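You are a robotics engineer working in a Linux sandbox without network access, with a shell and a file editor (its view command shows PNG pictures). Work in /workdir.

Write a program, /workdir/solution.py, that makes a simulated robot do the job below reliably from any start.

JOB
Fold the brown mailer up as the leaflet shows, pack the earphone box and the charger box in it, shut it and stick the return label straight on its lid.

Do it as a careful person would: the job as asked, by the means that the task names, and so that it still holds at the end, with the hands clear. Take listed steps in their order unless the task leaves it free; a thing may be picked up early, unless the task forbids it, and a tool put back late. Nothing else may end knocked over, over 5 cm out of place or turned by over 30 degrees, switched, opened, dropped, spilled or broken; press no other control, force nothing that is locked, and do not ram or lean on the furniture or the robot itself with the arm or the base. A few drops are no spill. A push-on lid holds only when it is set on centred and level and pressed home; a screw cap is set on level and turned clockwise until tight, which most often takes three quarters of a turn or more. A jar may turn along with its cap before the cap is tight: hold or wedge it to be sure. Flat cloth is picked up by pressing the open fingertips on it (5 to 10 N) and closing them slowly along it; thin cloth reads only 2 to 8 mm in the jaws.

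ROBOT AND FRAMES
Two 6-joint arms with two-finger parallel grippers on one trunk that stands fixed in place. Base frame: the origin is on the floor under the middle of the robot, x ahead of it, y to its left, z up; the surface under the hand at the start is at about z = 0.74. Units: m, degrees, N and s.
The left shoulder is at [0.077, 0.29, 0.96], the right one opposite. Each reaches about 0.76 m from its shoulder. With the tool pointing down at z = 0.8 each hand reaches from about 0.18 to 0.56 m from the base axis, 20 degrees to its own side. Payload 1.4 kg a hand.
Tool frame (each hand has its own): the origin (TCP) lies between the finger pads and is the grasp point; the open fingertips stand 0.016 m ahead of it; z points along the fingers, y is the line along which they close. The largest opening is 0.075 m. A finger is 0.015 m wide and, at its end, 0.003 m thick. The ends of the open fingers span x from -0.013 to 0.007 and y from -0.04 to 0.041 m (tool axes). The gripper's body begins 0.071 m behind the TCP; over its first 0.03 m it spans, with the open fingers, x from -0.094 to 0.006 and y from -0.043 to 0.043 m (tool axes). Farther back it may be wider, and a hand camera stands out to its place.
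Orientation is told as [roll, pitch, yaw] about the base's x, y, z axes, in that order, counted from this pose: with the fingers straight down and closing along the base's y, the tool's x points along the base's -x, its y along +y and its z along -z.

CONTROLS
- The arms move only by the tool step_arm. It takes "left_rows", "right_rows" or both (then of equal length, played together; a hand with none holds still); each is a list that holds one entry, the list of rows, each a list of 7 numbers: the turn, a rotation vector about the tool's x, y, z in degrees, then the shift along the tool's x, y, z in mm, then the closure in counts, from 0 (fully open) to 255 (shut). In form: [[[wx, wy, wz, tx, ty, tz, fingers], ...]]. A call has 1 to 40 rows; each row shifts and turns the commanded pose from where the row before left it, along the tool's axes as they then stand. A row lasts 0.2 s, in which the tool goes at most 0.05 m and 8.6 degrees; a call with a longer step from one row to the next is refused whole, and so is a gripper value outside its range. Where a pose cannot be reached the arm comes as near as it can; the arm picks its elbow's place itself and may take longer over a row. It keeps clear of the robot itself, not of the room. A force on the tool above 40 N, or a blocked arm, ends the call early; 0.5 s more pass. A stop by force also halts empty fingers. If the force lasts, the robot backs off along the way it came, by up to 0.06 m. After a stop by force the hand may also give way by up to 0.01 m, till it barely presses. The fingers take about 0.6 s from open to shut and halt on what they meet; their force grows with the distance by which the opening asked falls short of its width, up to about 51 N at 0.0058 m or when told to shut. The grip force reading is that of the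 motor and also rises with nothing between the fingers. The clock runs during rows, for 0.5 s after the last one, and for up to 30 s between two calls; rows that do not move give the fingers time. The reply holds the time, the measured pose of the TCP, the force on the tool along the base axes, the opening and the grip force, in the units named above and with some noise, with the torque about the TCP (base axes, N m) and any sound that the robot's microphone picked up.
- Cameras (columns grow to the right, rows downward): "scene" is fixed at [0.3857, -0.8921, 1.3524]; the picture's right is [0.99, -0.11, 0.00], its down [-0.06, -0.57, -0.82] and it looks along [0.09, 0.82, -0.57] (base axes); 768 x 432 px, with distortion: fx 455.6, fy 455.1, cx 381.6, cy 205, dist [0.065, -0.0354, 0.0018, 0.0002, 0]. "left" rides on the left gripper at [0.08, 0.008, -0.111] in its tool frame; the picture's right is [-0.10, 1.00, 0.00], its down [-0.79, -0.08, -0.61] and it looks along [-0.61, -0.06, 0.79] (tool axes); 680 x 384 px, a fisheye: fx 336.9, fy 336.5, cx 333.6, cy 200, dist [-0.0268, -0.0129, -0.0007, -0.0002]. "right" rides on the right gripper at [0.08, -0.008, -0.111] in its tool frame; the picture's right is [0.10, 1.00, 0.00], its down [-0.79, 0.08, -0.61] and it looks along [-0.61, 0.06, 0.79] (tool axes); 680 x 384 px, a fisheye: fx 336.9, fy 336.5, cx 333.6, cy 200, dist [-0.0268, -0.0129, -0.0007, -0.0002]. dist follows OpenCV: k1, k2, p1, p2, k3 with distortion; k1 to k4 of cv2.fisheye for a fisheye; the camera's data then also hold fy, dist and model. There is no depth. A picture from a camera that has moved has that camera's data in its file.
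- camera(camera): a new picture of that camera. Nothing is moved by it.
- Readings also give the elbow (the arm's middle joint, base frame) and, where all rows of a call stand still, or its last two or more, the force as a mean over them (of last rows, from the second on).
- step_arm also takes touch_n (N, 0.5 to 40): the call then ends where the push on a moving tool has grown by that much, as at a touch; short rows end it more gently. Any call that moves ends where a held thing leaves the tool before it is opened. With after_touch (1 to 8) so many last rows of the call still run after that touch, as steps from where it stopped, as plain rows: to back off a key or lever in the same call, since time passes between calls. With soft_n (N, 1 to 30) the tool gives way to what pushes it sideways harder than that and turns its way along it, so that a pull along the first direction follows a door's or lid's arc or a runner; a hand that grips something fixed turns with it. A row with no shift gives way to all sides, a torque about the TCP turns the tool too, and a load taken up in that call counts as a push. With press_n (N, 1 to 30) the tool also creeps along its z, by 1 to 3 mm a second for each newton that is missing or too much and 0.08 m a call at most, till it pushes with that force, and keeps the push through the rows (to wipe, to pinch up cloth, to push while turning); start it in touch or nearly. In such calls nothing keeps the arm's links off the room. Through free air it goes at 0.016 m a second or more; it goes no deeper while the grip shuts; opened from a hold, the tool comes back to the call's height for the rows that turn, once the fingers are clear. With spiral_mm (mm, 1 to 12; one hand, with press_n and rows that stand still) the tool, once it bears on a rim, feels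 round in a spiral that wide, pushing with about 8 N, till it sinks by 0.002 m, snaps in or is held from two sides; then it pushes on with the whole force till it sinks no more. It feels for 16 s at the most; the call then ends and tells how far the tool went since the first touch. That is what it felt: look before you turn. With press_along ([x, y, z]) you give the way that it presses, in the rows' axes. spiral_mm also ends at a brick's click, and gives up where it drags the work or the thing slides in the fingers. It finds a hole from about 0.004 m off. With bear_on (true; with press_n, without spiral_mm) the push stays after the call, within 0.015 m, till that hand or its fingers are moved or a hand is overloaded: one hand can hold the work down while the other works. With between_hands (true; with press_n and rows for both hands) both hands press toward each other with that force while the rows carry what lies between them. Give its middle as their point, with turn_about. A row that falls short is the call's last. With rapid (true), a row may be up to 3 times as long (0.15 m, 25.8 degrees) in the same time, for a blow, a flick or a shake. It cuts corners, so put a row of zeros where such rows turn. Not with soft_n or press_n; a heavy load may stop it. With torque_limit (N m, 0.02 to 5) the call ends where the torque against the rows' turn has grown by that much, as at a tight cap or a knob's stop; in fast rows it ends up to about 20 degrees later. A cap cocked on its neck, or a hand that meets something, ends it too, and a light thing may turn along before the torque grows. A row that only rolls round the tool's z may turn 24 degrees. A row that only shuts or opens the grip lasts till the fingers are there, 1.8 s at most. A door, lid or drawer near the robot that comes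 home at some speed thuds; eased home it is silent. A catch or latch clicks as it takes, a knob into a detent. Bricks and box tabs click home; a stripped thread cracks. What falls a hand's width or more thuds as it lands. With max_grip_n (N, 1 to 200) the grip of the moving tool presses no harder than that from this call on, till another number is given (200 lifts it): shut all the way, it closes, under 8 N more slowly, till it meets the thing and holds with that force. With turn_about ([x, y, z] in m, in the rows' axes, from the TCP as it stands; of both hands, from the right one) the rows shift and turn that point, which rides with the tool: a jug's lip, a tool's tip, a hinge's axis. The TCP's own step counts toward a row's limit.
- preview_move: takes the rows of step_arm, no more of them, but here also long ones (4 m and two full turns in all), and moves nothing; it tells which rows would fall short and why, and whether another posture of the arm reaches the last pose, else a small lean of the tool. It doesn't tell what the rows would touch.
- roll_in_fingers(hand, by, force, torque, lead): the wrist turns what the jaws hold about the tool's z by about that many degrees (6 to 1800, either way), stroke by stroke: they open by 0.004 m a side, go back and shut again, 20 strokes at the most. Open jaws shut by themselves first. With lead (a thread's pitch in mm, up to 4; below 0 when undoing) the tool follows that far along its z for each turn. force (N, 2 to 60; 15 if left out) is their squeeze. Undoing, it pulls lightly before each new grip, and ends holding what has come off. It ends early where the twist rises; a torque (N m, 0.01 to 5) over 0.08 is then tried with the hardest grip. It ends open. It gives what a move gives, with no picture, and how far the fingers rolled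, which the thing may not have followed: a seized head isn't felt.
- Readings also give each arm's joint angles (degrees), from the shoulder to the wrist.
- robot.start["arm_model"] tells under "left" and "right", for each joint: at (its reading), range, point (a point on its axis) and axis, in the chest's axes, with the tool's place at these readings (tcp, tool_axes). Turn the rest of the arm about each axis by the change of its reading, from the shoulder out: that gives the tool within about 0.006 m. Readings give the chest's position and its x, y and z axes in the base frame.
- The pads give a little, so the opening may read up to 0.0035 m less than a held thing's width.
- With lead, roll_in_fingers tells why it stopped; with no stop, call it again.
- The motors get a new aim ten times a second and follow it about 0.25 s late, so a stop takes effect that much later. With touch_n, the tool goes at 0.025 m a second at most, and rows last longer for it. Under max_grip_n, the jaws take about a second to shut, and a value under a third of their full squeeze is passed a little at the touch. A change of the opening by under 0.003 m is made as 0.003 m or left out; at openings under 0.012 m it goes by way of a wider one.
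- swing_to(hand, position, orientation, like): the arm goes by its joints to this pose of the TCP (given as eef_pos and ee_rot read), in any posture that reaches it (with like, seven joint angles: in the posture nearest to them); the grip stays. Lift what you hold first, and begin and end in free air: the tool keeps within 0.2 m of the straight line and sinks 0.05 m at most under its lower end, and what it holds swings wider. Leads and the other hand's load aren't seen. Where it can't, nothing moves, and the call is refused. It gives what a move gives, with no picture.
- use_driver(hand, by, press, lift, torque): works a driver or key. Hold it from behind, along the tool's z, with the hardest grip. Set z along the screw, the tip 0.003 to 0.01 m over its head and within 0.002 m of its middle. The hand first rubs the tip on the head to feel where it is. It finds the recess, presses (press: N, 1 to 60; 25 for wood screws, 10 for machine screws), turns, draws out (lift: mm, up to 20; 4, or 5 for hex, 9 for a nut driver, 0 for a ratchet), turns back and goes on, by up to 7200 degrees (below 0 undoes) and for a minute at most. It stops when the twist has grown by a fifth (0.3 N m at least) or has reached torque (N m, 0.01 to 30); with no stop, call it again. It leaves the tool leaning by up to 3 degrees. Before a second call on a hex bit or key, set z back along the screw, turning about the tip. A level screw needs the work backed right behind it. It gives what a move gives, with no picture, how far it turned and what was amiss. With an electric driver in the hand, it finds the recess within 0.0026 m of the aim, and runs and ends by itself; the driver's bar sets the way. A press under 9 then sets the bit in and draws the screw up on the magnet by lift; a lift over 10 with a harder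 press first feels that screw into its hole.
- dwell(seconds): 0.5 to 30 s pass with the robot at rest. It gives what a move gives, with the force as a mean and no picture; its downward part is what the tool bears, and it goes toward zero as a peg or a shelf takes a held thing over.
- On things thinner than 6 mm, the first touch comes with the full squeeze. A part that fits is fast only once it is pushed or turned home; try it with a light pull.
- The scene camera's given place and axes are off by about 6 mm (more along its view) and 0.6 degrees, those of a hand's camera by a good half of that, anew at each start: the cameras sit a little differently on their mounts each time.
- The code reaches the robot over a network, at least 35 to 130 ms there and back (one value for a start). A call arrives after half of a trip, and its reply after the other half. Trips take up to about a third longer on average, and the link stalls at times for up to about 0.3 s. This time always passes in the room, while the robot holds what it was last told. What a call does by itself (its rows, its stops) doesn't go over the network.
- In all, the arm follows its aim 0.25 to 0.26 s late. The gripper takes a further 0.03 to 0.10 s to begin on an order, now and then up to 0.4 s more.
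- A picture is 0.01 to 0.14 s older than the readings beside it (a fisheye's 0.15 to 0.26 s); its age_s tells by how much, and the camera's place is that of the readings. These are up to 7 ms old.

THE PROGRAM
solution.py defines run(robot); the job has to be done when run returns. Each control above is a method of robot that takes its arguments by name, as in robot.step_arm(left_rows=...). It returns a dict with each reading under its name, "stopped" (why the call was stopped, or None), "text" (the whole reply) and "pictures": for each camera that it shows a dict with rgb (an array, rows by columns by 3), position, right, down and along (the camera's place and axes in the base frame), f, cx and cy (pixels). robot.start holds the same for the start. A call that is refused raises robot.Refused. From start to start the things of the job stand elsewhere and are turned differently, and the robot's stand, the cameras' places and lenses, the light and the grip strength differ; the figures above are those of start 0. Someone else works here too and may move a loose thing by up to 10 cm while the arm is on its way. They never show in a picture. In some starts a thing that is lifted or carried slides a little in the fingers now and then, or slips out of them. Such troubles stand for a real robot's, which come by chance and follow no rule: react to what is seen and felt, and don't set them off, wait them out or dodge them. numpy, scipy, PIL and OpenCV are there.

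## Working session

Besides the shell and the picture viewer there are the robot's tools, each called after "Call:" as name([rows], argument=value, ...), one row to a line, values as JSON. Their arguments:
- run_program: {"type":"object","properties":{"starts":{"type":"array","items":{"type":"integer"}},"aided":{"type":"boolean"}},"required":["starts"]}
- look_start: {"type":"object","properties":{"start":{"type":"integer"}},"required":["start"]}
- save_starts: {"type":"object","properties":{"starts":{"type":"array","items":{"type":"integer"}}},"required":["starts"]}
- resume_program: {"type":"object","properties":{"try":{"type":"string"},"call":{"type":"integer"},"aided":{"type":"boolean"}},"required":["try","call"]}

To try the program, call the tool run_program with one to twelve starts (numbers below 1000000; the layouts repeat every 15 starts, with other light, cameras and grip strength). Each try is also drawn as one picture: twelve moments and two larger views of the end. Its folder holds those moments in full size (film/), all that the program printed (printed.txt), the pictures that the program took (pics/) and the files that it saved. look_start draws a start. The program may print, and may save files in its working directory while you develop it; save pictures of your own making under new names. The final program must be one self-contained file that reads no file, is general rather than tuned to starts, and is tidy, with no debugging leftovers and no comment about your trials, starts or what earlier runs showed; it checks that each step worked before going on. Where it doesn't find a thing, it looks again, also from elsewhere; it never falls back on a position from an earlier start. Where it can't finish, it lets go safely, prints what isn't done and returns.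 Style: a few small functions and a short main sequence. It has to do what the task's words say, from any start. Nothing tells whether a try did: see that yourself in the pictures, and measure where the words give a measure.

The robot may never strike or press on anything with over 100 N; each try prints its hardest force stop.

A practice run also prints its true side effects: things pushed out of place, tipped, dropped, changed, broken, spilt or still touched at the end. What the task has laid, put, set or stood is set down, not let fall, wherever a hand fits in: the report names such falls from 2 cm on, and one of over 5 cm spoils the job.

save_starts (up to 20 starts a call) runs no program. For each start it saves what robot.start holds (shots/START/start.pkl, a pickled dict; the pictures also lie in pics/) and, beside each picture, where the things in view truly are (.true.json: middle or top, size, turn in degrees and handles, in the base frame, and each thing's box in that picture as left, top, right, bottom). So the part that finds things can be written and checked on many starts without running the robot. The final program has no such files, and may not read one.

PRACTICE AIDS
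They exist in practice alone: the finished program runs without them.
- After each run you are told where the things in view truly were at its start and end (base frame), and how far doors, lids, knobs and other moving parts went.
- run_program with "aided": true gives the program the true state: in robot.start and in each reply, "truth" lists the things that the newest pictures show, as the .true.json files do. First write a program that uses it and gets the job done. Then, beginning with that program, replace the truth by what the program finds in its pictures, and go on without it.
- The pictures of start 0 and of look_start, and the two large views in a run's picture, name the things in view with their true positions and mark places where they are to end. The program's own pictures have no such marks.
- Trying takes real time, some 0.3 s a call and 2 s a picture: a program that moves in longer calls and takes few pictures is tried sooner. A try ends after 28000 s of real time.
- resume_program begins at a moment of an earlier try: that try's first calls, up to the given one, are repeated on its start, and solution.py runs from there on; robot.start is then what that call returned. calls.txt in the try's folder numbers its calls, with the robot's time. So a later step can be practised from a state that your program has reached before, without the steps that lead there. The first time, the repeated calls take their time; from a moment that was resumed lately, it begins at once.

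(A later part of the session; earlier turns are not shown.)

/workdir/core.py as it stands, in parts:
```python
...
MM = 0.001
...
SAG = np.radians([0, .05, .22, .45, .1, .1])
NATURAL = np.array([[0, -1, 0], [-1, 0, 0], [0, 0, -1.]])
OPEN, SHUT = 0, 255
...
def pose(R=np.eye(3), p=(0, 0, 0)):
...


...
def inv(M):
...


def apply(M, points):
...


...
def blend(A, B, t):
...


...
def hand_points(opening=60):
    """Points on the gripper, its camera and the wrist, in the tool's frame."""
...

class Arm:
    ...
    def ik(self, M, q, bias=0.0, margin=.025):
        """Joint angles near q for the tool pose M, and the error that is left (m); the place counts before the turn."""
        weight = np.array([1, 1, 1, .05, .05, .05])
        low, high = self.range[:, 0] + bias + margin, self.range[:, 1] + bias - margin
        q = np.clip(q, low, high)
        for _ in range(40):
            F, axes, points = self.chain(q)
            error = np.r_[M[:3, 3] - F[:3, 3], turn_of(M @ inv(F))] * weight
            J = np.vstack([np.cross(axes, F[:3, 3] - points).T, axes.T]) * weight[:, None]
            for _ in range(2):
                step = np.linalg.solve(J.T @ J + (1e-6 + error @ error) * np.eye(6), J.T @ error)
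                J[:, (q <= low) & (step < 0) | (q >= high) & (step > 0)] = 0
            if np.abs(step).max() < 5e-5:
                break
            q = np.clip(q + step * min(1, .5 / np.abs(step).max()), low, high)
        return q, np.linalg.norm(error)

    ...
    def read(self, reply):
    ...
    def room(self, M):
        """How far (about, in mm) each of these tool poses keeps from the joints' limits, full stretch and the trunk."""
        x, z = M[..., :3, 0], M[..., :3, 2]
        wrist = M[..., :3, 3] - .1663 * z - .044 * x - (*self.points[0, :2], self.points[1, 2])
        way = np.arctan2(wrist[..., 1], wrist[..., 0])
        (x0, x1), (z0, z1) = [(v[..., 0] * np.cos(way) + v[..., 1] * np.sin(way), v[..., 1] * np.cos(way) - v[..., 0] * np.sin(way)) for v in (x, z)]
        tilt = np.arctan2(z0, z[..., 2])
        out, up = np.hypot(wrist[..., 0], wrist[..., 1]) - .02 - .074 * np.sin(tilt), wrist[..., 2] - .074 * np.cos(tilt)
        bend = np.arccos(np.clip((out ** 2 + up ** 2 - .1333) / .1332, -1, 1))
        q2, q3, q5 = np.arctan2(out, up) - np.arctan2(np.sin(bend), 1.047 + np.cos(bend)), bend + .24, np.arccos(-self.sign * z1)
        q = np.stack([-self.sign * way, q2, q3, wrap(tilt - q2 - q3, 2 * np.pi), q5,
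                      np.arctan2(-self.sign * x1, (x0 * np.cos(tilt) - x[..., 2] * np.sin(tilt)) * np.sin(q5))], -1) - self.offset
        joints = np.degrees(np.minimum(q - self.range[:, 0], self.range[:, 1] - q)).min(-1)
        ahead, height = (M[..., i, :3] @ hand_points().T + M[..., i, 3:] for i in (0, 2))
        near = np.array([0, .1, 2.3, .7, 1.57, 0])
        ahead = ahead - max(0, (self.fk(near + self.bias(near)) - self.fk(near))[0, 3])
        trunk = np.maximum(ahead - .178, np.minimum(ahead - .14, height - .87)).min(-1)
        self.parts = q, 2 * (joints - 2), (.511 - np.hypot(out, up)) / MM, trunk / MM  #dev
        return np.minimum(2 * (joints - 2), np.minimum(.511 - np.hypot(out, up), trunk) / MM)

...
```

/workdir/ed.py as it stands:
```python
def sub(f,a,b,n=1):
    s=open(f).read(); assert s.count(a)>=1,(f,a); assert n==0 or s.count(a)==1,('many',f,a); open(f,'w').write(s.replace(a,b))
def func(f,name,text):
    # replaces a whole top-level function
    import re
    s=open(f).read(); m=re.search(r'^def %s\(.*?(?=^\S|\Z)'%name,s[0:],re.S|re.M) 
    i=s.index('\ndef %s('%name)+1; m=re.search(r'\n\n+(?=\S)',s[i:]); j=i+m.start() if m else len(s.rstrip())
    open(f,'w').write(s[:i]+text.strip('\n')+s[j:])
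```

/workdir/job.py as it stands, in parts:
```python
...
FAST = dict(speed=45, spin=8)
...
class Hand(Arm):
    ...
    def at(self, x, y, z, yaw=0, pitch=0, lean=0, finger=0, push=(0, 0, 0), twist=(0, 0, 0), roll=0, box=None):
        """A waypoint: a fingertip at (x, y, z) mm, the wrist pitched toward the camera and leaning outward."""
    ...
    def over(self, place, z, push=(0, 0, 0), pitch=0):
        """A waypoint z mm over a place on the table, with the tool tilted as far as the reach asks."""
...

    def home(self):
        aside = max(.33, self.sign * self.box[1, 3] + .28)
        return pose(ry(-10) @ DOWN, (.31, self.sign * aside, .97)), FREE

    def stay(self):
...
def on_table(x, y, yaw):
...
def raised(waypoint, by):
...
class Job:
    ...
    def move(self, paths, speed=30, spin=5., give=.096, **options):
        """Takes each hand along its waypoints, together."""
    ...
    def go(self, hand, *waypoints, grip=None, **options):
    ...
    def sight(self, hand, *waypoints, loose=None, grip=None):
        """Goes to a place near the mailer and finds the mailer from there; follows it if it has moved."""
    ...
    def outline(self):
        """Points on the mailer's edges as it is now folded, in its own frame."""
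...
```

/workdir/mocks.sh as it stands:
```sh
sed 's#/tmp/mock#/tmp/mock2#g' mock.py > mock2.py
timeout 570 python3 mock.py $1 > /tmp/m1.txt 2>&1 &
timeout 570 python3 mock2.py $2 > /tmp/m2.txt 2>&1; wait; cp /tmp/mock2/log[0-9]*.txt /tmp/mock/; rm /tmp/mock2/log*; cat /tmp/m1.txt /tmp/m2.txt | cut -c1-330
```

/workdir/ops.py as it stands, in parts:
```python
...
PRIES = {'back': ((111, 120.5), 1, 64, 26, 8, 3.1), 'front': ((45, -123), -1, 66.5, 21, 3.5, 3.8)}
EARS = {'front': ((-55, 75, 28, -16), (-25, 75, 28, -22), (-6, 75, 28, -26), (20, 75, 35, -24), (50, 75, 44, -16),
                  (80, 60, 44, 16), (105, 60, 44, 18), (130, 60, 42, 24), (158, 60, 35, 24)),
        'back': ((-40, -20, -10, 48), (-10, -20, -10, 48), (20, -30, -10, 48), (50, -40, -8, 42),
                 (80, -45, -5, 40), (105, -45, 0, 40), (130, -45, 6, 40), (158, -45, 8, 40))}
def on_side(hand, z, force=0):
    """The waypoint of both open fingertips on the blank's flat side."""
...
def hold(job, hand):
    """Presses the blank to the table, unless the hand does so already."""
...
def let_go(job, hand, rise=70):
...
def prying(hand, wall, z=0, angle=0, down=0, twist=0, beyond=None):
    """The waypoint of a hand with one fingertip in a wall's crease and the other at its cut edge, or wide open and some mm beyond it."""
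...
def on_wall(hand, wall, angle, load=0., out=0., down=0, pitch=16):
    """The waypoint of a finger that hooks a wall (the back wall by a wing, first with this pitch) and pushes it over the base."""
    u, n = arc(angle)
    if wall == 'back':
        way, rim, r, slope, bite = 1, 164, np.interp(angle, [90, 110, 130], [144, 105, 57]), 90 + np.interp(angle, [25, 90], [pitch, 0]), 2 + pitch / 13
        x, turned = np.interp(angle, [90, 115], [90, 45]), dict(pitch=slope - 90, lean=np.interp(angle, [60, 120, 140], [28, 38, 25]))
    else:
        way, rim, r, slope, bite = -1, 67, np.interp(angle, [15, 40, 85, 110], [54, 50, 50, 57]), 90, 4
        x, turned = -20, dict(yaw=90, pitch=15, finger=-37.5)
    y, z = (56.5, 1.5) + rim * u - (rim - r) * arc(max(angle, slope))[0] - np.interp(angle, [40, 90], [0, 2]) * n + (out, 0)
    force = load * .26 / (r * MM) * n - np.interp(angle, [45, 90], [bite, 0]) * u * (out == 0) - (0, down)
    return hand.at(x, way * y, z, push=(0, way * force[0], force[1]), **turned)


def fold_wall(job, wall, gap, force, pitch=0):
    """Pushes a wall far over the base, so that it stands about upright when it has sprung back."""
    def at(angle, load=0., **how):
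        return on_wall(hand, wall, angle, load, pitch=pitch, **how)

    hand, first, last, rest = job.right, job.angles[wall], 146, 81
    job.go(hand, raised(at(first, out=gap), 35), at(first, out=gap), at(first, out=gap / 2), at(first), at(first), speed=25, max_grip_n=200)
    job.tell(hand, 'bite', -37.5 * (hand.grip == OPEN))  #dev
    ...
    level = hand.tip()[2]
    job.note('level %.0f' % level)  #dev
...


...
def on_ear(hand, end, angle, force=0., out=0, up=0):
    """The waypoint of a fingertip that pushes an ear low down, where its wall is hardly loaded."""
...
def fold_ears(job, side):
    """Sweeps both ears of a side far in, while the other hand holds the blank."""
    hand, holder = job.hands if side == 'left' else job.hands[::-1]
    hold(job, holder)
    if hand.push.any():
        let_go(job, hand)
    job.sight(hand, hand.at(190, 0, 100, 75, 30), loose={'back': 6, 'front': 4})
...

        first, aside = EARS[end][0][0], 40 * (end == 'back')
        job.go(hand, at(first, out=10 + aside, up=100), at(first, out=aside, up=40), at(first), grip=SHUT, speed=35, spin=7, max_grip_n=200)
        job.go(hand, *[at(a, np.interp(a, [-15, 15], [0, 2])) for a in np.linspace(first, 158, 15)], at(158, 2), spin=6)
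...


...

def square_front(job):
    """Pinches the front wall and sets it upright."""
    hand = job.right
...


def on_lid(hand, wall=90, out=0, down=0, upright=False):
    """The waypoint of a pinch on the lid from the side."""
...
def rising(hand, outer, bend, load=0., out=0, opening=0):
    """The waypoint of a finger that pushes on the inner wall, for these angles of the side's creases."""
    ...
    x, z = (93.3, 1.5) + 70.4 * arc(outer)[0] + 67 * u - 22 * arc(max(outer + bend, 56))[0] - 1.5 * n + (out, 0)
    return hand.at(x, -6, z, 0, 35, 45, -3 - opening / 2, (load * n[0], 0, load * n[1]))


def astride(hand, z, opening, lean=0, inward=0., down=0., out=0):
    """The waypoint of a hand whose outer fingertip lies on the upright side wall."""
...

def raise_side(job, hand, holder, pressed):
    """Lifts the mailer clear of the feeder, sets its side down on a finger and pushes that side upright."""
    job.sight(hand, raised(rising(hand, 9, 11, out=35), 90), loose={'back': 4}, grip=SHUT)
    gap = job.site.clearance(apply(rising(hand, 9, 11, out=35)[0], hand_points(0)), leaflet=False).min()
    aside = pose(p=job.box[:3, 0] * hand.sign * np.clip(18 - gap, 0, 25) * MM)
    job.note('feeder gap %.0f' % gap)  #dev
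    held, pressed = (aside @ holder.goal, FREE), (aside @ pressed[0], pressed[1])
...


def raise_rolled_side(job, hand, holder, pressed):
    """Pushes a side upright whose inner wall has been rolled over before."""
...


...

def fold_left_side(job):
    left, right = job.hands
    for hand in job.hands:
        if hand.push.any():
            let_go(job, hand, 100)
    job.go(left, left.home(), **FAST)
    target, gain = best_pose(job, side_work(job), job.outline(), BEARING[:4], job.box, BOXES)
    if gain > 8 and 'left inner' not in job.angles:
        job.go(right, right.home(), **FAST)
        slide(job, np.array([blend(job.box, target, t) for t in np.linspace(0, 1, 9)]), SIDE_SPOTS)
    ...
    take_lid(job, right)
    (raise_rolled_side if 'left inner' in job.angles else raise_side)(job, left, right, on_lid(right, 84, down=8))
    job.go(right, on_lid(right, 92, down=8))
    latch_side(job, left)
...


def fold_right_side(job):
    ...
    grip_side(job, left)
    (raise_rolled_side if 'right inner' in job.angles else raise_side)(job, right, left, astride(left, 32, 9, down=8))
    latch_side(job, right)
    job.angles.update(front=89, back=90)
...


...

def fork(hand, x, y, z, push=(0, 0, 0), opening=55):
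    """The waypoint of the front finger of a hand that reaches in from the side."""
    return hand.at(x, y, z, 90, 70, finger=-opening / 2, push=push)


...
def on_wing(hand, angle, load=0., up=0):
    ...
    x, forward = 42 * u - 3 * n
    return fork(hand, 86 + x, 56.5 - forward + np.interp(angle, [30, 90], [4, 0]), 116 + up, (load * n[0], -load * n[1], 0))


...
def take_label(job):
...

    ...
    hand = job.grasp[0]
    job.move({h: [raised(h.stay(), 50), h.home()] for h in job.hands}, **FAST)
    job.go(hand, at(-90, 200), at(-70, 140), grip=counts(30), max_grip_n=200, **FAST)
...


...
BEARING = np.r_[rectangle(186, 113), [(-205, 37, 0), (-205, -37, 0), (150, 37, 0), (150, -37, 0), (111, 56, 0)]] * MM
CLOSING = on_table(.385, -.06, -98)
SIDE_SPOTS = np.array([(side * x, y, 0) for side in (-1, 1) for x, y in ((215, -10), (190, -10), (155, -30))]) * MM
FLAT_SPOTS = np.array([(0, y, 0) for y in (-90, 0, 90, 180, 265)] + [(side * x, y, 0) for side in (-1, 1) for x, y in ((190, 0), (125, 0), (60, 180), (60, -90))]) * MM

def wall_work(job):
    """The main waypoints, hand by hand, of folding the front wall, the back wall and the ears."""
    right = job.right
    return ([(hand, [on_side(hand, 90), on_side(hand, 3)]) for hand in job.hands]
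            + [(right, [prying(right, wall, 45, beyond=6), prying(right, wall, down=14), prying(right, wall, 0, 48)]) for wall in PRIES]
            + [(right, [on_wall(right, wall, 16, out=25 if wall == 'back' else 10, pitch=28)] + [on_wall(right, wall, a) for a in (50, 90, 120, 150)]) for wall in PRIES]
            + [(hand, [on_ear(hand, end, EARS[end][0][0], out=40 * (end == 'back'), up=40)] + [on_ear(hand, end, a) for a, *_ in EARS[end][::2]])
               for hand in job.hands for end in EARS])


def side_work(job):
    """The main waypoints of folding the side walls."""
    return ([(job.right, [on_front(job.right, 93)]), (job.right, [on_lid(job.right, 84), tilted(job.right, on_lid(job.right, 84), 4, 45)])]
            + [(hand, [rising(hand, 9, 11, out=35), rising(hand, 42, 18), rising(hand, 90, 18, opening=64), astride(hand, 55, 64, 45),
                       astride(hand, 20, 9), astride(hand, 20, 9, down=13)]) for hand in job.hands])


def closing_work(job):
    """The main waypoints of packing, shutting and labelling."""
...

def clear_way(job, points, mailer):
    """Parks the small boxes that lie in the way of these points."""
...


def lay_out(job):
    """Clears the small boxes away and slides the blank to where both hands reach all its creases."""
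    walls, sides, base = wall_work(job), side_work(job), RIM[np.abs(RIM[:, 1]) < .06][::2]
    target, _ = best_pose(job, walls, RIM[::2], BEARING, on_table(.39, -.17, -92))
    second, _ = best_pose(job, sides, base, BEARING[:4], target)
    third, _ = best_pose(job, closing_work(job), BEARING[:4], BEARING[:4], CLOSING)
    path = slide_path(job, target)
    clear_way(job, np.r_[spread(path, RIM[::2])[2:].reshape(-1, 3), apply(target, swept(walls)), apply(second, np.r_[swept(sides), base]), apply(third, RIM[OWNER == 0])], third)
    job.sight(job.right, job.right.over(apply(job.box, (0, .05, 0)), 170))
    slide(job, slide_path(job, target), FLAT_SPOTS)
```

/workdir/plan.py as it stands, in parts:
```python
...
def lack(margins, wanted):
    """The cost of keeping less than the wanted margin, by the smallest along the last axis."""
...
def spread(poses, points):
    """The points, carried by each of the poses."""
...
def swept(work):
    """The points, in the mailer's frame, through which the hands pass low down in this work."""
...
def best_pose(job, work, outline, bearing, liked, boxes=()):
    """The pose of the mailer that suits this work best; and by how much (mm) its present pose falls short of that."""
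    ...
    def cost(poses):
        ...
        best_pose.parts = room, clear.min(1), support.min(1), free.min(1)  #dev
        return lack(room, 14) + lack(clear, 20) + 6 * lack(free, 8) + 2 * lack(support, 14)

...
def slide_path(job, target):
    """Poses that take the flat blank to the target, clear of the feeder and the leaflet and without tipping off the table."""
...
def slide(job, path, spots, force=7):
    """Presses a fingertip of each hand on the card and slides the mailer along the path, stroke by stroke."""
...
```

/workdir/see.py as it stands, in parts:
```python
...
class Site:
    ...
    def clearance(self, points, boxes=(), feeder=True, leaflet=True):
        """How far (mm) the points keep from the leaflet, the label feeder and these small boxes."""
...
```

```bash
cd /workdir; python3 - <<'E'
from ed import *
sub('ops.py',"'back': ((-40, -20, -10, 48),","'back': ((-40, -20, 4, 45),")
sub('ops.py',"at(first, out=10 + aside, up=100), at(first, out=aside, up=40)","at(first, out=10 + aside, up=100 - aside), at(first, out=aside, up=40 - aside / 4)")
sub('ops.py',"out=40 * (end == 'back'), up=40)]","out=40 * (end == 'back'), up=30)]")
sub('ops.py',"[on_ear(hand, end, a) for a, *_ in EARS[end][::2]])","[on_ear(hand, end, a) for a, *_ in EARS[end][1::2]])")
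sub('ops.py',"90 + np.interp(angle, [25, 90], [pitch, 0])","90 + np.interp(angle, [25, 90, 120], [pitch, pitch / 2 - 8, 0])")
sub('ops.py',"def fork(hand, x, y, z, push=(0, 0, 0), opening=55):","def fork(hand, x, y, z, push=(0, 0, 0), opening=55, yaw=90):")
sub('ops.py',"return hand.at(x, y, z, 90, 70, finger=-opening / 2, push=push)","return hand.at(x, y, z, yaw, 70, finger=-opening / 2, push=push)")
sub('ops.py',"116 + up, (load * n[0], -load * n[1], 0))","116 + up, (load * n[0], -load * n[1], 0), yaw=np.interp(angle, [-5, 25], [78, 90]))")
sub('job.py','''    def home(self):
        aside = max(.33, self.sign * self.box[1, 3] + .28)''','''    def home(self, aside=.33):
        aside = max(aside, self.sign * self.box[1, 3] + .28)''')
sub('ops.py',"job.move({h: [raised(h.stay(), 50), h.home()] for h in job.hands}, **FAST)","job.move({h: [raised(h.stay(), 50), h.home() if h is hand else h.home(.47)] for h in job.hands}, **FAST)")
E
grep -n "def fold_wall" ops.py; sed -i 's/def fold_wall(job, wall, gap, force, pitch=0)/def fold_wall(job, wall, gap, force, pitch=16)/' ops.py
sh mocks.sh "7 13 10" "5 11 12"; for i in 7 13 5 10 11 12; do echo L$i; grep NEAR /tmp/mock/log$i.txt | awk '{k=$2 $3 $4; if (k!=p || NR%3==0) print; p=k}' | cut -c1-140; done;  grep -h "best pose" /tmp/mock/log{7,5,10,11,12}.txt
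```

```text
109:def fold_wall(job, wall, gap, force, pitch=0):
7 t 588 calls 479 real 41 lead_flap/r/room-1
13 t 582 calls 479 real 44 fold_wings/l/room-13
10 t 568 calls 473 real 40 
5 t 602 calls 491 real 41 slide/l/room-10 pry/r/room-7 lead_flap/r/room-31 take_label/r/room-5 find_again/r/room-1
11 t 577 calls 476 real 40 
12 t 559 calls 460 real 40 fold_ears/r/room-1 hold/r/room-4 raise_side/r/room-4 latch_side/l/room-10 bring_round/l/room-1 fold_wings/l/room-16
L7
L13
  NEAR fold_wings l room -13 [170.  58. 150.] [ 14.  77.  14.  94.  20. -95.] [-16.  -8. 309.]
L5
  NEAR slide l room -5 [ 51. 183.  85.] [40. 81. 13. 41. 90. -0.] [ 19.  -8. 270.]
  NEAR pry r room -7 [ 45. -79.  27.] [ 11.  64.  70.  91.  79. -79.] [-10.  55. 138.]
  NEAR lead_flap r room -7 [ 19.  47. 231.] [ 20.  47.  35.  91.  71. -58.] [-10.   3. 248.]
  NEAR take_label r room -5 [-240.  158.   74.] [ 48.  93.  14.  13. 130. -58.] [ 20.  -8. 239.]
  NEAR take_label r room -5 [-240.  158.   74.] [ 48.  93.  14.  13. 130. -58.] [ 20.  -8. 239.]
  NEAR take_label r room -4 [-241.  155.   84.] [ 48.  92.  14.  14. 130. -58.] [ 20.  -7. 236.]
L10
L11
L12
  NEAR latch_side l room -10 [70. -6. 42.] [ 55.  83.  14.  54. 109.  30.] [ 19. -13. 124.]
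  NEAR latch_side l room -6 [74. -6. 30.] [ 55.  84.  14.  52. 109.  30.] [ 19.  -9. 125.]
  NEAR fold_wings l room -16 [170.  58. 150.] [  15.   72.   24.   96.   20. -103.] [-19.  -3. 282.]
  72 best pose [ 380. -220.] -90 cost 11 now 186 room 3 @9 clear 43 support 13 free 115
  72 best pose [ 400. -180.] -100 cost 2 now 153 room 12 @2 clear 73 support 17 free 90
  72 best pose [400. -60.] -100 cost 0 now 218 room 16 @10 clear 42 support 17 free 111
  221 best pose [ 400. -180.] -100 cost 2 now 50 room 12 @2 clear 24 support 17 free 70
  295 best pose [400. -60.] -100 cost 0 now 69 room 16 @10 clear 42 support 17 free 75
  72 best pose [ 420. -220.] -95 cost 33 now 457 room -15 @11 clear 31 support 3 free 138
  72 best pose [ 450. -180.] -105 cost 0 now 426 room 21 @2 clear 37 support 18 free 68
  72 best pose [ 430. -100.] -100 cost 16 now 398 room 4 @10 clear 52 support 5 free 139
  233 best pose [ 450. -180.] -105 cost 0 now 61 room 21 @2 clear 26 support 18 free 32
  307 best pose [ 430. -100.] -100 cost 16 now 62 room 4 @10 clear 52 support 5 free 58
  72 best pose [ 360. -200.] -90 cost 7 now 89 room 7 @31 clear 31 support 64 free 73
  72 best pose [ 400. -180.] -100 cost 2 now 100 room 12 @2 clear 48 support 89 free 68
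  72 best pose [380. -60.] -100 cost 0 now 131 room 24 @10 clear 38 support 69 free 107
  215 best pose [ 400. -180.] -100 cost 2 now 36 room 12 @2 clear 30 support 89 free 68
  289 best pose [380. -60.] -100 cost 0 now 68 room 24 @10 clear 38 support 69 free 88
  75 best pose [ 370. -220.] -90 cost 9 now 135 room 5 @2 clear 56 support 18 free 23
  75 best pose [ 400. -180.] -100 cost 2 now 78 room 12 @2 clear 136 support 32 free 117
  75 best pose [390. -60.] -100 cost 0 now 168 room 20 @10 clear 95 support 22 free 148
  218 best pose [ 400. -180.] -100 cost 2 now 55 room 12 @2 clear 24 support 32 free 29
  292 best pose [390. -60.] -100 cost 0 now 68 room 20 @10 clear 30 support 22 free 25
  72 best pose [ 350. -240.] -90 cost 23 now 62 room -4 @2 clear 6 support 69 free 8
  72 best pose [ 430. -260.] -110 cost 17 now 62 room 0 @2 clear 10 support 92 free 96
  72 best pose [ 380. -120.] -110 cost 9 now 98 room 8 @14 clear 13 support 95 free 117
  189 best pose [ 430. -260.] -110 cost 17 now 62 room 0 @2 clear 10 support 92 free 97
  263 best pose [ 380. -120.] -110 cost 9 now 117 room 8 @14 clear 13 support 95 free 22
```

```bash
cd /workdir; python3 - <<'E'
from ed import *
sub('core.py','''        q = np.clip(q, low, high)
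        for _ in range(40):''','''        low[2] += STRAIGHT * (margin > 0)
        q = np.clip(q, low, high)
        for _ in range(40):''')
sub('core.py',"NATURAL =","STRAIGHT = np.radians(28)\nNATURAL =")
sub('ops.py',"astride(hand, 20, 9), astride(hand, 20, 9, down=13)]","astride(hand, 42, 50), astride(hand, 20, 9, down=11)]")
E
sh mocks.sh "12" "5"; grep -h "best pose\|SHORT" /tmp/mock/log{5,12}.txt
```

```text
12 t 579 calls 473 real 43 fold_ears/r/room-1 hold/r/room-4 slide/l/site-7 raise_side/l/site-8 fold_wings/l/room-28
5 t 602 calls 491 real 42 slide/l/room-6 pry/r/room-7 lead_flap/r/room-31 take_label/r/room-5
  72 best pose [ 420. -220.] -95 cost 33 now 457 room -15 @11 clear 31 support 3 free 138
  72 best pose [ 450. -180.] -105 cost 0 now 426 room 21 @2 clear 37 support 18 free 68
  72 best pose [ 430. -100.] -100 cost 16 now 398 room 4 @10 clear 52 support 5 free 139
  IK SHORT 120 2.5 [('l', array([40., 69., 31., 29., 90., -0.])), ('r', array([-17.,  39.,  75.,  48.,  90.,   1.]))]
  IK SHORT 167 3.2 [('r', array([ 11.,  60.,  75.,  87.,  80., -79.]))]
  233 best pose [ 450. -180.] -105 cost 0 now 61 room 21 @2 clear 26 support 18 free 32
  307 best pose [ 430. -100.] -100 cost 16 now 62 room 4 @10 clear 52 support 5 free 58
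  IK SHORT 433 3.4 [('r', array([ 21.,  49.,  39.,  86.,  69., -57.]))]
  IK SHORT 460 2.8 [('r', array([ 48.,  84.,  31.,  -1., 127., -60.]))]
  IK SHORT 461 2.8 [('r', array([ 48.,  84.,  31.,  -1., 127., -60.]))]
  IK SHORT 462 2.8 [('r', array([ 48.,  84.,  31.,  -1., 127., -60.]))]
  IK SHORT 463 2.3 [('r', array([ 51.,  72.,  31.,  13., 132., -58.]))]
  72 best pose [ 350. -240.] -90 cost 23 now 62 room -4 @2 clear 6 support 69 free 8
  72 best pose [ 360. -100.] -85 cost 17 now 62 room 2 @8 clear 11 support 96 free 5
  72 best pose [ 380. -120.] -110 cost 9 now 98 room 8 @14 clear 13 support 95 free 117
  215 best pose [ 360. -100.] -85 cost 17 now 55 room 2 @14 clear 11 support 96 free 5
  289 best pose [ 380. -120.] -110 cost 9 now 82 room 8 @14 clear 13 support 95 free 115
  IK SHORT 382 3.7 [('l', array([ 16.,  67.,  31.,  87.,  22., -96.]))]
```

```bash
cd /workdir; grep "NEAR\|things\|spots\|stroke\|leaflet\|near" /tmp/mock/log12.txt | cut -c1-170 | awk 'NR<40'
```

```text
  72 near 0.56 [ 200. -100.] 180.0
  72 leaflet 0.84 [ 652. -100.] 0.0
  72 things [('earphone box', '0.94', array([310.,  36.]), -90), ('charger box', '0.98', array([292., 173.]), -144), ('label', '0.85', array([413., 158.]), -84)]
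== DONE find the other things (cpu 2) 77.60000000000005
  102 spots [-190.    0.  125.    0.] cost 0
  105 stroke to [ 350. -240.] -90
  108 stroke to [ 350. -240.] -90
  216 spots [-215.  -10.  190.  -10.] cost 0
  219 stroke to [ 360. -100.] -85
  NEAR slide l site -7 [257.  -8.   3.] [ 31.  36. 111.  31.  90.  -0.] [109. 168.  72.]
  NEAR slide l site -7 [257.  -8.   3.] [ 31.  36. 111.  31.  90.  -0.] [109. 168.  72.]
  222 stroke to [ 360. -100.] -85
  NEAR slide l site -7 [239.  -8.   3.] [ 31.  36. 111.  31.  90.  -0.] [109. 168.  72.]
  NEAR slide l site -7 [239.  -8.   3.] [ 31.  36. 111.  31.  90.  -0.] [109. 168.  72.]
  NEAR slide l site -7 [239.  -8.  30.] [ 31.  32. 109.  37.  90.  -0.] [ 99. 164.  72.]
  NEAR raise_side l site -8 [226.  -6.  14.] [ 18.  35. 162. -70.  72.  46.] [ 22. 369.  11.]
  NEAR raise_side l site -8 [216.  -6.  14.] [ 21.  35. 161. -69.  74.  48.] [ 24. 366.  11.]
  NEAR raise_side l site -8 [216.  -6.  14.] [ 21.  35. 161. -69.  74.  48.] [ 24. 366.  11.]
  NEAR raise_side l site -8 [216.  -6.  14.] [ 21.  35. 161. -69.  74.  48.] [ 24. 366.  11.]
  NEAR raise_side l site -8 [216.  -6.  14.] [ 21.  35. 161. -69.  74.  48.] [ 24. 366.  11.]
  NEAR raise_side l site -8 [216.  -6.  14.] [ 21.  35. 161. -69.  74.  48.] [ 24. 366.  11.]
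  NEAR raise_side l site -8 [216.  -6.  14.] [ 21.  35. 161. -69.  74.  48.] [ 24. 366.  11.]
  NEAR raise_side l site -8 [216.  -6.  14.] [ 21.  35. 161. -69.  74.  48.] [ 24. 366.  11.]
  NEAR raise_side l site -8 [216.  -6.  14.] [ 21.  35. 161. -69.  74.  48.] [ 24. 366.  11.]
  NEAR raise_side l site -8 [216.  -6.  14.] [ 21.  35. 161. -69.  74.  48.] [ 24. 366.  11.]
  NEAR raise_side l site -8 [212.  -6.  24.] [ 21.  31. 161. -65.  74.  48.] [ 24. 366.  12.]
  NEAR fold_wings l room -28 [170.  57. 150.] [  16.   77.   14.  102.   20. -104.] [-31.  -5. 283.]
```

View /workdir/shots/12/pics/000_scene.png

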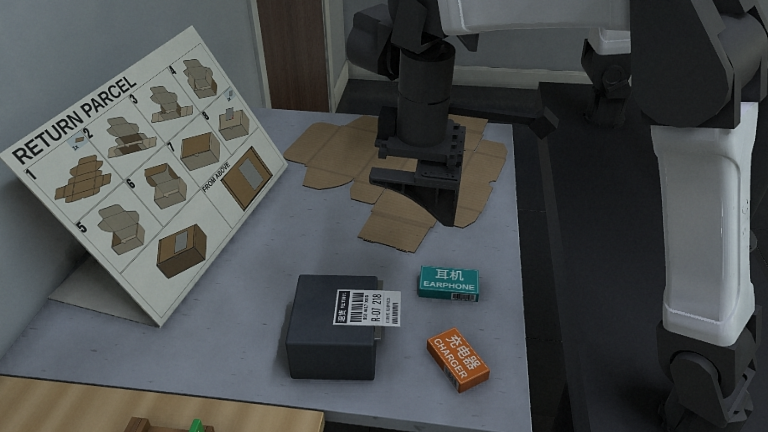

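```bash
cd /workdir; python3 - <<'E'
from ed import *
sub('ops.py',"return hand.at(x, -6, z, 0, 35, 45, -3 - opening / 2,","return hand.at(x, -6, z + out / 8, 0, 35, 45 - .7 * out, -3 - opening / 2,")
sub('ops.py',"[rising(hand, 9, 11, out=35), rising(hand, 42, 18),","[rising(hand, 9, 11, out=35), rising(hand, 9, 11), rising(hand, 42, 18),")
sub('ops.py',"astride(hand, 42, 50), astride(hand, 20, 9, down=11)]","astride(hand, 20, 20), astride(hand, 20, 9, down=11)]")
sub('ops.py','''def raise_side(job, hand, holder, pressed):
    """Lifts the mailer clear of the feeder, sets its side down on a finger and pushes that side upright."""
    job.sight(hand, raised(rising(hand, 9, 11, out=35), 90), loose={'back': 4}, grip=SHUT)
    gap = job.site.clearance(apply(rising(hand, 9, 11, out=35)[0], hand_points(0)), leaflet=False).min()
    aside = pose(p=job.box[:3, 0] * hand.sign * np.clip(18 - gap, 0, 25) * MM)
''','''def raise_side(job, hand, holder, pressed, spot):
    """Lifts the mailer, back to its spot if it has come near the feeder, sets its side down on a finger and pushes that side upright."""
    job.sight(hand, hand.at(250, -6, 105, 0, 35, 45), loose={'back': 4}, grip=SHUT)
    gap = job.site.clearance(spread(np.array([rising(hand, 9, 11, out=out)[0] for out in (35, 18, 0)]), hand_points(0))).min()
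    aside = spot @ inv(job.box) if gap < 16 else np.eye(4)
''')
sub('ops.py','''def raise_rolled_side(job, hand, holder, pressed):''','''def raise_rolled_side(job, hand, holder, pressed, _):''')
sub('ops.py','''    if gain > 8 and 'left inner' not in job.angles:
''','''    if gain < 8 or 'left inner' in job.angles:
        target = job.box
    else:
''')
sub('ops.py',"on_lid(right, 84, down=8))\n    job.go(right, on_lid(right, 92","on_lid(right, 84, down=8), target)\n    job.go(right, on_lid(right, 92")
sub('ops.py',"astride(left, 32, 9, down=8))\n    latch","astride(left, 32, 9, down=8), job.box)\n    latch")
sub('plan.py','return lack(room, 14) + lack(clear, 20) +','return lack(room, 14) + 2 * lack(clear, 18) +')
sub('plan.py','''        return lack(room''','''        return lack(room''')
sub('core.py',"self.parts = q, 2 * (joints - 2), (.511 - np.hypot(out, up)) / MM, trunk / MM  #dev","self.parts = q, 2 * (joints - 2), (.511 - np.hypot(out, up)) / MM, trunk / MM  #dev")
E
sh mocks.sh "12 9" "13 3"; grep -h "best pose\|SHORT\|feeder gap" /tmp/mock/log{12,13,9,3}.txt
```

```text
12 t 561 calls 460 real 50 fold_wall/r/room-2 fold_ears/r/room-12 hold/r/room-10 fold_wings/l/room-9
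9 t 573 calls 463 real 41 fold_ears/r/room-13 fold_ears/l/room-22
13 t 570 calls 466 real 48 fold_wings/l/room-12
3 t 580 calls 479 real 47 fold_ears/l/room-4
  72 best pose [ 350. -260.] -90 cost 25 now 62 room -11 @2 clear 26 support 49 free 8
  72 best pose [ 430. -240.] -110 cost 8 now 57 room 10 @10 clear 14 support 112 free 96
  72 best pose [ 380. -120.] -110 cost 9 now 98 room 8 @14 clear 13 support 95 free 117
  IK SHORT 166 3.5 [('r', array([-21.,  33., 120.,  44.,  52., -80.]))]
  IK SHORT 171 3.9 [('r', array([ -28.,   23.,  107.,   62.,   66., -117.]))]
  IK SHORT 174 4.0 [('r', array([ -28.,   34.,  114.,   45.,   66., -117.]))]
  189 best pose [ 430. -240.] -110 cost 8 now 68 room 10 @10 clear 14 support 112 free 97
  215 feeder gap 19
  240 feeder gap 301
  263 best pose [ 380. -120.] -110 cost 9 now 98 room 8 @14 clear 13 support 95 free 22
  72 best pose [ 360. -200.] -90 cost 16 now 295 room 7 @31 clear 38 support 5 free 6
  72 best pose [ 440. -220.] -110 cost 0 now 264 room 20 @10 clear 29 support 56 free 95
  72 best pose [ 420. -120.] -105 cost 6 now 230 room 8 @14 clear 18 support 42 free 162
  195 best pose [ 440. -220.] -110 cost 0 now 38 room 20 @10 clear 29 support 56 free 96
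  221 feeder gap 29
  246 feeder gap 302
  269 best pose [ 420. -120.] -105 cost 6 now 82 room 8 @14 clear 18 support 42 free 140
  72 best pose [ 330. -200.] -90 cost 31 now 101 room -16 @20 clear 19 support 89 free 6
  72 best pose [ 380. -120.] -90 cost 2 now 95 room 12 @2 clear 50 support 139 free 39
  72 best pose [350. -40.] -95 cost 0 now 132 room 20 @3 clear 20 support 101 free 90
  205 best pose [ 380. -120.] -90 cost 2 now 50 room 12 @2 clear 28 support 139 free 39
  231 feeder gap 45
  256 feeder gap 251
  279 best pose [350. -40.] -95 cost 0 now 70 room 20 @3 clear 20 support 101 free 64
  72 best pose [ 390. -260.] -100 cost 18 now 341 room -3 @26 clear 15 support 51 free 16
  72 best pose [ 400. -140.] -100 cost 0 now 245 room 18 @16 clear 30 support 83 free 12
  72 best pose [380. -40.] -100 cost 0 now 354 room 23 @10 clear 27 support 63 free 38
  221 best pose [ 400. -140.] -100 cost 0 now 49 room 18 @16 clear 25 support 83 free 12
  247 feeder gap 18
  272 feeder gap 348
  295 best pose [380. -40.] -100 cost 0 now 50 room 23 @10 clear 27 support 63 free 29
```

```bash
cd /workdir; python3 - <<'E'
from ed import *
import re
s=open('ops.py').read()
a=s.index('def fold_left_side'); b=s.index('    square_front(job)\n    take_lid')
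s=s[:a]+'''def fold_left_side(job):
    left, right = job.hands
    for hand in job.hands:
        if hand.push.any():
            let_go(job, hand, 100)
    job.go(left, left.home(), **FAST)
    spot = job.box if 'left inner' in job.angles else shift_for(job, side_work(job), BEARING[:4], 8)
'''+s[b:]
s=s.replace("on_lid(right, 84, down=8), target)","on_lid(right, 84, down=8), spot)")
open('ops.py','w').write(s)
func('ops.py','wall_work','''def wall_work(job):
    """The main waypoints, hand by hand, of folding the front wall and the back wall."""
    left, right = job.hands
    return ([(left, [on_side(left, 90), on_side(left, 3)])]
            + [(right, [prying(right, wall, 45, beyond=6), prying(right, wall, down=14), prying(right, wall, 0, 48)]) for wall in PRIES]
            + [(right, [on_wall(right, wall, 16, out=25 if wall == 'back' else 10, pitch=28)] + [on_wall(right, wall, a) for a in (50, 90, 120, 150)])
               for wall in PRIES])


def ear_work(job):
    """The main waypoints of turning the ears in."""
    return ([(hand, [on_side(hand, 90), on_side(hand, 3)]) for hand in job.hands]
            + [(hand, [on_ear(hand, end, EARS[end][0][0], out=40 * (end == 'back'), up=30)] + [on_ear(hand, end, a) for a, *_ in EARS[end][1::2]])
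               for hand in job.hands for end in EARS])
''')
sub('ops.py','''def clear_way(job''','''def shift_for(job, work, bearing, worth):
    """Slides the mailer by its flat sides to where this work is best done, if that gains enough; gives its spot."""
    target, gain = best_pose(job, work, job.outline(), bearing, job.box, BOXES)
    if gain < worth:
        return job.box
    for hand in job.hands:
        if hand.push.any():
            let_go(job, hand, 100)
        job.go(hand, hand.home(), **FAST)
    slide(job, np.array([blend(job.box, target, t) for t in np.linspace(0, 1, 9)]), SIDE_SPOTS)
    job.go(job.left, job.left.home(), **FAST)
    return target


def clear_way(job''')
sub('ops.py','''    hand, holder = job.hands if side == 'left' else job.hands[::-1]
    hold(job, holder)''','''    hand, holder = job.hands if side == 'left' else job.hands[::-1]
    if side == 'right':
        shift_for(job, ear_work(job), BEARING, 14)
    hold(job, holder)''')
func('ops.py','lay_out','''def lay_out(job):
    """Clears the small boxes away and slides the blank to where both hands reach all its creases."""
    walls, ears, sides, base = wall_work(job), ear_work(job), side_work(job), RIM[np.abs(RIM[:, 1]) < .06][::2]
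    target, _ = best_pose(job, walls, RIM[::2], BEARING, best_pose(job, ears, base, BEARING, on_table(.38, -.19, -92))[0])
    poses = [best_pose(job, work, base, BEARING[:4], target)[0] for work in (ears, sides)]
    closing, _ = best_pose(job, closing_work(job), BEARING[:4], BEARING[:4], CLOSING)
    points = [apply(P, np.r_[swept(work), base]) for P, work in zip([target, *poses], (walls, ears, sides))]
    clear_way(job, np.concatenate([*spread(slide_path(job, target), RIM[::2])[2:], *points, apply(closing, RIM[OWNER == 0])]), closing)
    job.sight(job.right, job.right.over(apply(job.box, (0, .05, 0)), 170))
    slide(job, slide_path(job, target), FLAT_SPOTS)
''')
E
sh mocks.sh "12 9 5 7" "13 3 0 2"; for i in 12 9 5 7 13 3 0 2; do echo L$i; grep -h "best pose\|SHORT\|feeder gap" /tmp/mock/log$i.txt | grep -v "gap ...$" | sed -n '1,2p;6,20p'| cut -c1-100; done
```

```text
12 t 561 calls 461 real 50 fold_wall/r/room-2 fold_ears/r/room-12 hold/r/room-10 fold_wings/l/room-9
9 t 623 calls 490 real 51 fold_back/r/room-36 slide/r/room-10
5 t 589 calls 479 real 57 pry/r/room-9 take_box/l/site-2 find_again/l/site0 lead_flap/r/room-31 take_label/r/room-5
7 t 590 calls 480 real 59 lead_flap/r/room-1
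13 t 610 calls 487 real 51 slide/l/room-4 fold_wings/l/room-14 lead_flap/r/room0
3 t 633 calls 509 real 56 
0 t 617 calls 494 real 61 
2 t 600 calls 486 real 59 fold_wall/r/room-6 fold_ears/r/room-7 hold/r/room-9
L12
  72 best pose [ 380. -260.] -95 cost 14 now 55 room 3 @2 clear 12 support 46 free 124
  72 best pose [ 350. -260.] -90 cost 9 now 31 room 5 @6 clear 26 support 49 free 8
  158 best pose [ 400. -280.] -95 cost 14 now 26 room -0 @2 clear 27 support 26 free 61
  IK SHORT 166 3.5 [('r', array([-21.,  33., 120.,  44.,  52., -80.]))]
  IK SHORT 171 3.9 [('r', array([ -28.,   23.,  107.,   62.,   66., -117.]))]
  IK SHORT 174 4.0 [('r', array([ -28.,   34.,  114.,   45.,   66., -117.]))]
  189 best pose [ 430. -240.] -110 cost 8 now 68 room 10 @10 clear 14 support 112 free 97
  216 feeder gap 19
  264 best pose [ 380. -120.] -110 cost 9 now 98 room 8 @14 clear 13 support 95 free 22
L9
  72 best pose [ 390. -220.] -95 cost 0 now 82 room 14 @15 clear 20 support 92 free 102
  72 best pose [ 340. -240.] -120 cost 25 now 63 room -10 @6 clear 27 support 48 free 5
  183 best pose [ 390. -220.] -95 cost 0 now 82 room 14 @15 clear 20 support 92 free 101
  231 best pose [ 380. -120.] -90 cost 2 now 33 room 12 @2 clear 26 support 139 free 39
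  258 feeder gap 43
  306 best pose [350. -40.] -95 cost 0 now 70 room 20 @3 clear 20 support 101 free 64
L5
  72 best pose [ 420. -200.] -90 cost 5 now 457 room 16 @20 clear 32 support 11 free 141
  72 best pose [ 420. -220.] -90 cost 29 now 296 room -15 @7 clear 140 support 11 free 126
  IK SHORT 154 3.6 [('r', array([ 12.,  60.,  75.,  87.,  83., -82.]))]
  189 best pose [ 420. -200.] -90 cost 5 now 16 room 16 @20 clear 20 support 11 free 59
  220 best pose [ 440. -160.] -100 cost 0 now 81 room 14 @2 clear 22 support 15 free 23
  247 feeder gap 71
  295 best pose [ 430. -100.] -100 cost 16 now 71 room 4 @10 clear 52 support 5 free 89
  IK SHORT 421 3.4 [('r', array([ 21.,  49.,  39.,  86.,  69., -57.]))]
  IK SHORT 448 2.8 [('r', array([ 48.,  84.,  31.,  -1., 127., -60.]))]
  IK SHORT 449 2.8 [('r', array([ 48.,  84.,  31.,  -1., 127., -60.]))]
  IK SHORT 450 2.8 [('r', array([ 48.,  84.,  31.,  -1., 127., -60.]))]
  IK SHORT 451 2.3 [('r', array([ 51.,  72.,  31.,  13., 132., -58.]))]
L7
  72 best pose [ 390. -200.] -90 cost 0 now 186 room 14 @2 clear 27 support 23 free 137
  72 best pose [ 380. -220.] -90 cost 11 now 161 room 3 @7 clear 145 support 13 free 115
  190 best pose [ 390. -200.] -90 cost 0 now 10 room 14 @2 clear 27 support 23 free 84
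  221 best pose [ 400. -180.] -100 cost 2 now 49 room 12 @2 clear 23 support 17 free 65
  248 feeder gap 67
  296 best pose [400. -60.] -100 cost 0 now 67 room 16 @10 clear 42 support 17 free 75
L13
  72 best pose [ 390. -180.] -90 cost 0 now 295 room 16 @15 clear 33 support 35 free 95
  72 best pose [ 360. -240.] -90 cost 14 now 272 room 12 @7 clear 38 support 5 free 6
  167 best pose [ 390. -220.] -95 cost 0 now 25 room 14 @15 clear 21 support 27 free 109
  215 best pose [ 440. -220.] -110 cost 0 now 36 room 20 @10 clear 29 support 56 free 96
  242 feeder gap 29
  290 best pose [ 420. -120.] -105 cost 6 now 82 room 8 @14 clear 18 support 42 free 140
L3
  72 best pose [370.   0.] -90 cost 0 now 341 room 23 @4 clear 19 support 61 free 55
  72 best pose [ 360. -100.] -105 cost 2 now 265 room 14 @7 clear 16 support 36 free 21
  196 best pose [ 400. -280.] -95 cost 15 now 113 room -1 @2 clear 20 support 32 free 84
  250 best pose [ 400. -140.] -95 cost 0 now 66 room 15 @2 clear 44 support 91 free 19
  277 feeder gap 38
  325 best pose [380. -40.] -100 cost 0 now 70 room 23 @10 clear 27 support 63 free 29
L0
  72 best pose [ 390. -220.] -95 cost 0 now 336 room 14 @15 clear 20 support 78 free 118
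  72 best pose [ 360. -240.] -95 cost 1 now 254 room 13 @7 clear 108 support 48 free 57
  190 best pose [ 390. -220.] -95 cost 0 now 21 room 14 @15 clear 20 support 78 free 95
  235 best pose [ 400. -180.] -100 cost 2 now 36 room 12 @2 clear 25 support 80 free 63
  262 feeder gap 41
  310 best pose [380. -60.] -100 cost 0 now 69 room 24 @10 clear 31 support 60 free 69
L2
  72 best pose [ 380. -260.] -95 cost 13 now 422 room 1 @2 clear 18 support 29 free 112
  72 best pose [ 360. -260.] -90 cost 2 now 351 room 12 @7 clear 81 support 17 free 118
  196 best pose [ 380. -260.] -95 cost 13 now 25 room 1 @2 clear 18 support 29 free 111
  IK SHORT 204 2.2 [('r', array([-21.,  34., 118.,  44.,  52., -79.]))]
  IK SHORT 209 3.4 [('r', array([ -28.,   24.,  105.,   63.,   65., -117.]))]
  IK SHORT 212 3.5 [('r', array([ -28.,   35.,  112.,   45.,   65., -117.]))]
  227 best pose [ 390. -160.] -95 cost 7 now 58 room 7 @2 clear 16 support 39 free 21
  254 feeder gap 7
  302 best pose [370. -20.] -95 cost 0 now 77 room 18 @10 clear 20 support 19 free 28
```

```bash
cd /workdir; python3 - <<'E'
from ed import *
sub('ops.py',"best_pose(job, walls, RIM[::2], BEARING, best_pose(job, ears, base, BEARING, on_table(.38, -.19, -92))[0])","best_pose(job, walls + ears, RIM[::2], BEARING, on_table(.38, -.18, -92))")
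sub('ops.py',"shift_for(job, ear_work(job), BEARING, 14)","shift_for(job, ear_work(job), BEARING, 16)")
E
sh mocks.sh "12 9 5 8" "13 3 0 2"; for i in 12 9 5 8 13 3 0 2; do echo L$i; grep -h "best pose\|SHORT\|feeder gap" /tmp/mock/log$i.txt | grep -v "gap ...$" | sed -n '1,2p;5,20p'| cut -c1-100; done
```

```text
12 t 561 calls 461 real 58 fold_wall/r/room-2 fold_ears/r/room-12 hold/r/room-10 fold_wings/l/room-9
9 t 606 calls 481 real 59 
5 t 604 calls 492 real 62 slide/l/room-6 pry/r/room-7 lead_flap/r/room-31 take_label/r/room-5
8 t 559 calls 461 real 56 lead_flap/r/room-5
13 t 571 calls 467 real 59 fold_wings/l/room-12
3 t 583 calls 480 real 62 fold_ears/l/room-4
0 t 594 calls 486 real 59 
2 t 600 calls 486 real 61 
L12
  72 best pose [ 350. -260.] -90 cost 25 now 62 room -11 @20 clear 26 support 49 free 8
  72 best pose [ 400. -280.] -95 cost 14 now 55 room -0 @2 clear 27 support 81 free 142
  158 best pose [ 400. -280.] -95 cost 14 now 26 room -0 @2 clear 27 support 26 free 61
  IK SHORT 166 3.5 [('r', array([-21.,  33., 120.,  44.,  52., -80.]))]
  IK SHORT 171 3.9 [('r', array([ -28.,   23.,  107.,   62.,   66., -117.]))]
  IK SHORT 174 4.0 [('r', array([ -28.,   34.,  114.,   45.,   66., -117.]))]
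  189 best pose [ 430. -240.] -110 cost 8 now 68 room 10 @10 clear 14 support 112 free 97
  216 feeder gap 19
  264 best pose [ 380. -120.] -110 cost 9 now 98 room 8 @14 clear 13 support 95 free 22
L9
  72 best pose [ 330. -200.] -90 cost 31 now 101 room -16 @22 clear 19 support 89 free 6
  72 best pose [ 390. -220.] -95 cost 0 now 82 room 14 @15 clear 20 support 141 free 102
  174 best pose [ 390. -220.] -95 cost 0 now 35 room 14 @15 clear 20 support 92 free 101
  222 best pose [ 380. -120.] -90 cost 2 now 34 room 12 @2 clear 28 support 139 free 39
  249 feeder gap 44
  297 best pose [350. -40.] -95 cost 0 now 71 room 20 @3 clear 20 support 101 free 64
L5
  72 best pose [ 420. -220.] -95 cost 33 now 457 room -14 @9 clear 31 support 3 free 138
  72 best pose [ 420. -200.] -90 cost 5 now 454 room 16 @20 clear 32 support 11 free 141
  IK SHORT 120 2.5 [('l', array([40., 69., 31., 29., 90., -0.])), ('r', array([-17.,  39.,  75.,  48
  IK SHORT 167 3.2 [('r', array([ 11.,  60.,  75.,  87.,  80., -79.]))]
  202 best pose [ 420. -200.] -90 cost 5 now 14 room 16 @20 clear 32 support 11 free 88
  233 best pose [ 450. -180.] -105 cost 0 now 54 room 21 @2 clear 24 support 18 free 67
  260 feeder gap 29
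  308 best pose [ 430. -100.] -100 cost 16 now 62 room 4 @10 clear 52 support 5 free 112
  IK SHORT 434 3.4 [('r', array([ 21.,  50.,  38.,  87.,  69., -57.]))]
  IK SHORT 461 2.8 [('r', array([ 48.,  84.,  31.,  -1., 127., -60.]))]
  IK SHORT 462 2.8 [('r', array([ 48.,  84.,  31.,  -1., 127., -60.]))]
  IK SHORT 463 2.8 [('r', array([ 48.,  84.,  31.,  -1., 127., -60.]))]
  IK SHORT 464 2.3 [('r', array([ 51.,  72.,  31.,  13., 132., -58.]))]
L8
  72 best pose [ 360. -200.] -90 cost 7 now 39 room 7 @33 clear 26 support 31 free 28
  72 best pose [ 400. -200.] -90 cost 0 now 39 room 14 @2 clear 25 support 88 free 108
  158 best pose [ 400. -200.] -90 cost 0 now 7 room 14 @2 clear 25 support 31 free 107
  189 best pose [ 390. -140.] -95 cost 0 now 34 room 16 @16 clear 23 support 132 free 67
  216 feeder gap 29
  264 best pose [380. -40.] -95 cost 0 now 62 room 16 @10 clear 21 support 122 free 77
L13
  72 best pose [ 360. -200.] -90 cost 16 now 295 room 7 @33 clear 38 support 5 free 6
  72 best pose [ 390. -200.] -90 cost 0 now 249 room 14 @2 clear 39 support 35 free 115
  164 best pose [ 390. -200.] -90 cost 0 now 16 room 14 @2 clear 34 support 35 free 89
  195 best pose [ 440. -220.] -110 cost 0 now 38 room 20 @10 clear 29 support 56 free 96
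  222 feeder gap 29
  270 best pose [ 420. -120.] -105 cost 6 now 82 room 8 @14 clear 18 support 42 free 140
L3
  72 best pose [ 390. -260.] -100 cost 18 now 341 room -3 @28 clear 15 support 51 free 16
  72 best pose [370.   0.] -90 cost 0 now 341 room 23 @14 clear 19 support 69 free 55
  190 best pose [ 400. -280.] -95 cost 15 now 23 room -1 @2 clear 20 support 32 free 84
  221 best pose [ 400. -140.] -100 cost 0 now 49 room 18 @16 clear 30 support 83 free 12
  248 feeder gap 18
  296 best pose [380. -40.] -100 cost 0 now 51 room 23 @10 clear 27 support 63 free 29
L0
  72 best pose [ 360. -200.] -90 cost 7 now 336 room 7 @33 clear 32 support 56 free 60
  72 best pose [ 390. -220.] -95 cost 0 now 336 room 14 @15 clear 20 support 78 free 118
  196 best pose [ 390. -220.] -95 cost 0 now 6 room 14 @15 clear 20 support 78 free 117
  227 best pose [ 400. -160.] -100 cost 0 now 35 room 19 @16 clear 21 support 80 free 56
  254 feeder gap 41
  302 best pose [380. -60.] -100 cost 0 now 55 room 24 @10 clear 31 support 60 free 86
L2
  72 best pose [ 380. -260.] -95 cost 13 now 422 room 1 @20 clear 18 support 29 free 94
  72 best pose [ 380. -260.] -95 cost 13 now 422 room 1 @2 clear 18 support 29 free 112
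  196 best pose [ 380. -260.] -95 cost 13 now 13 room 1 @2 clear 18 support 29 free 111
  227 best pose [ 390. -160.] -95 cost 7 now 52 room 7 @2 clear 16 support 39 free 21
  254 feeder gap 7
  302 best pose [370. -20.] -95 cost 0 now 77 room 18 @10 clear 20 support 19 free 28
```

```bash
cd /workdir; python3 - <<'E'
from ed import *
func('ops.py','lay_out','''def lay_out(job):
    """Clears the small boxes away and slides the blank to where both hands reach all its creases."""
    walls, sides, base = wall_work(job) + ear_work(job), side_work(job), RIM[np.abs(RIM[:, 1]) < .06][::2]
    first, _ = best_pose(job, walls, RIM[::2], BEARING, on_table(.38, -.18, -92))
    second, _ = best_pose(job, sides, base, BEARING[:4], first)
    third, _ = best_pose(job, closing_work(job), BEARING[:4], BEARING[:4], CLOSING)
    passed = spread(slide_path(job, first), RIM[::2])[2:]
    clear_way(job, np.concatenate([*passed, apply(first, swept(walls)), apply(second, np.r_[swept(sides), base]), apply(third, RIM[OWNER == 0])]), third)
    job.sight(job.right, job.right.over(apply(job.box, (0, .05, 0)), 170))
    slide(job, slide_path(job, first), FLAT_SPOTS)
''')
E
sh mocks.sh "10" "12"
```

```text
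10 t 572 calls 474 real 47 
12 t 561 calls 461 real 49 fold_wall/r/room-2 fold_ears/r/room-12 hold/r/room-10 fold_wings/l/room-9
```

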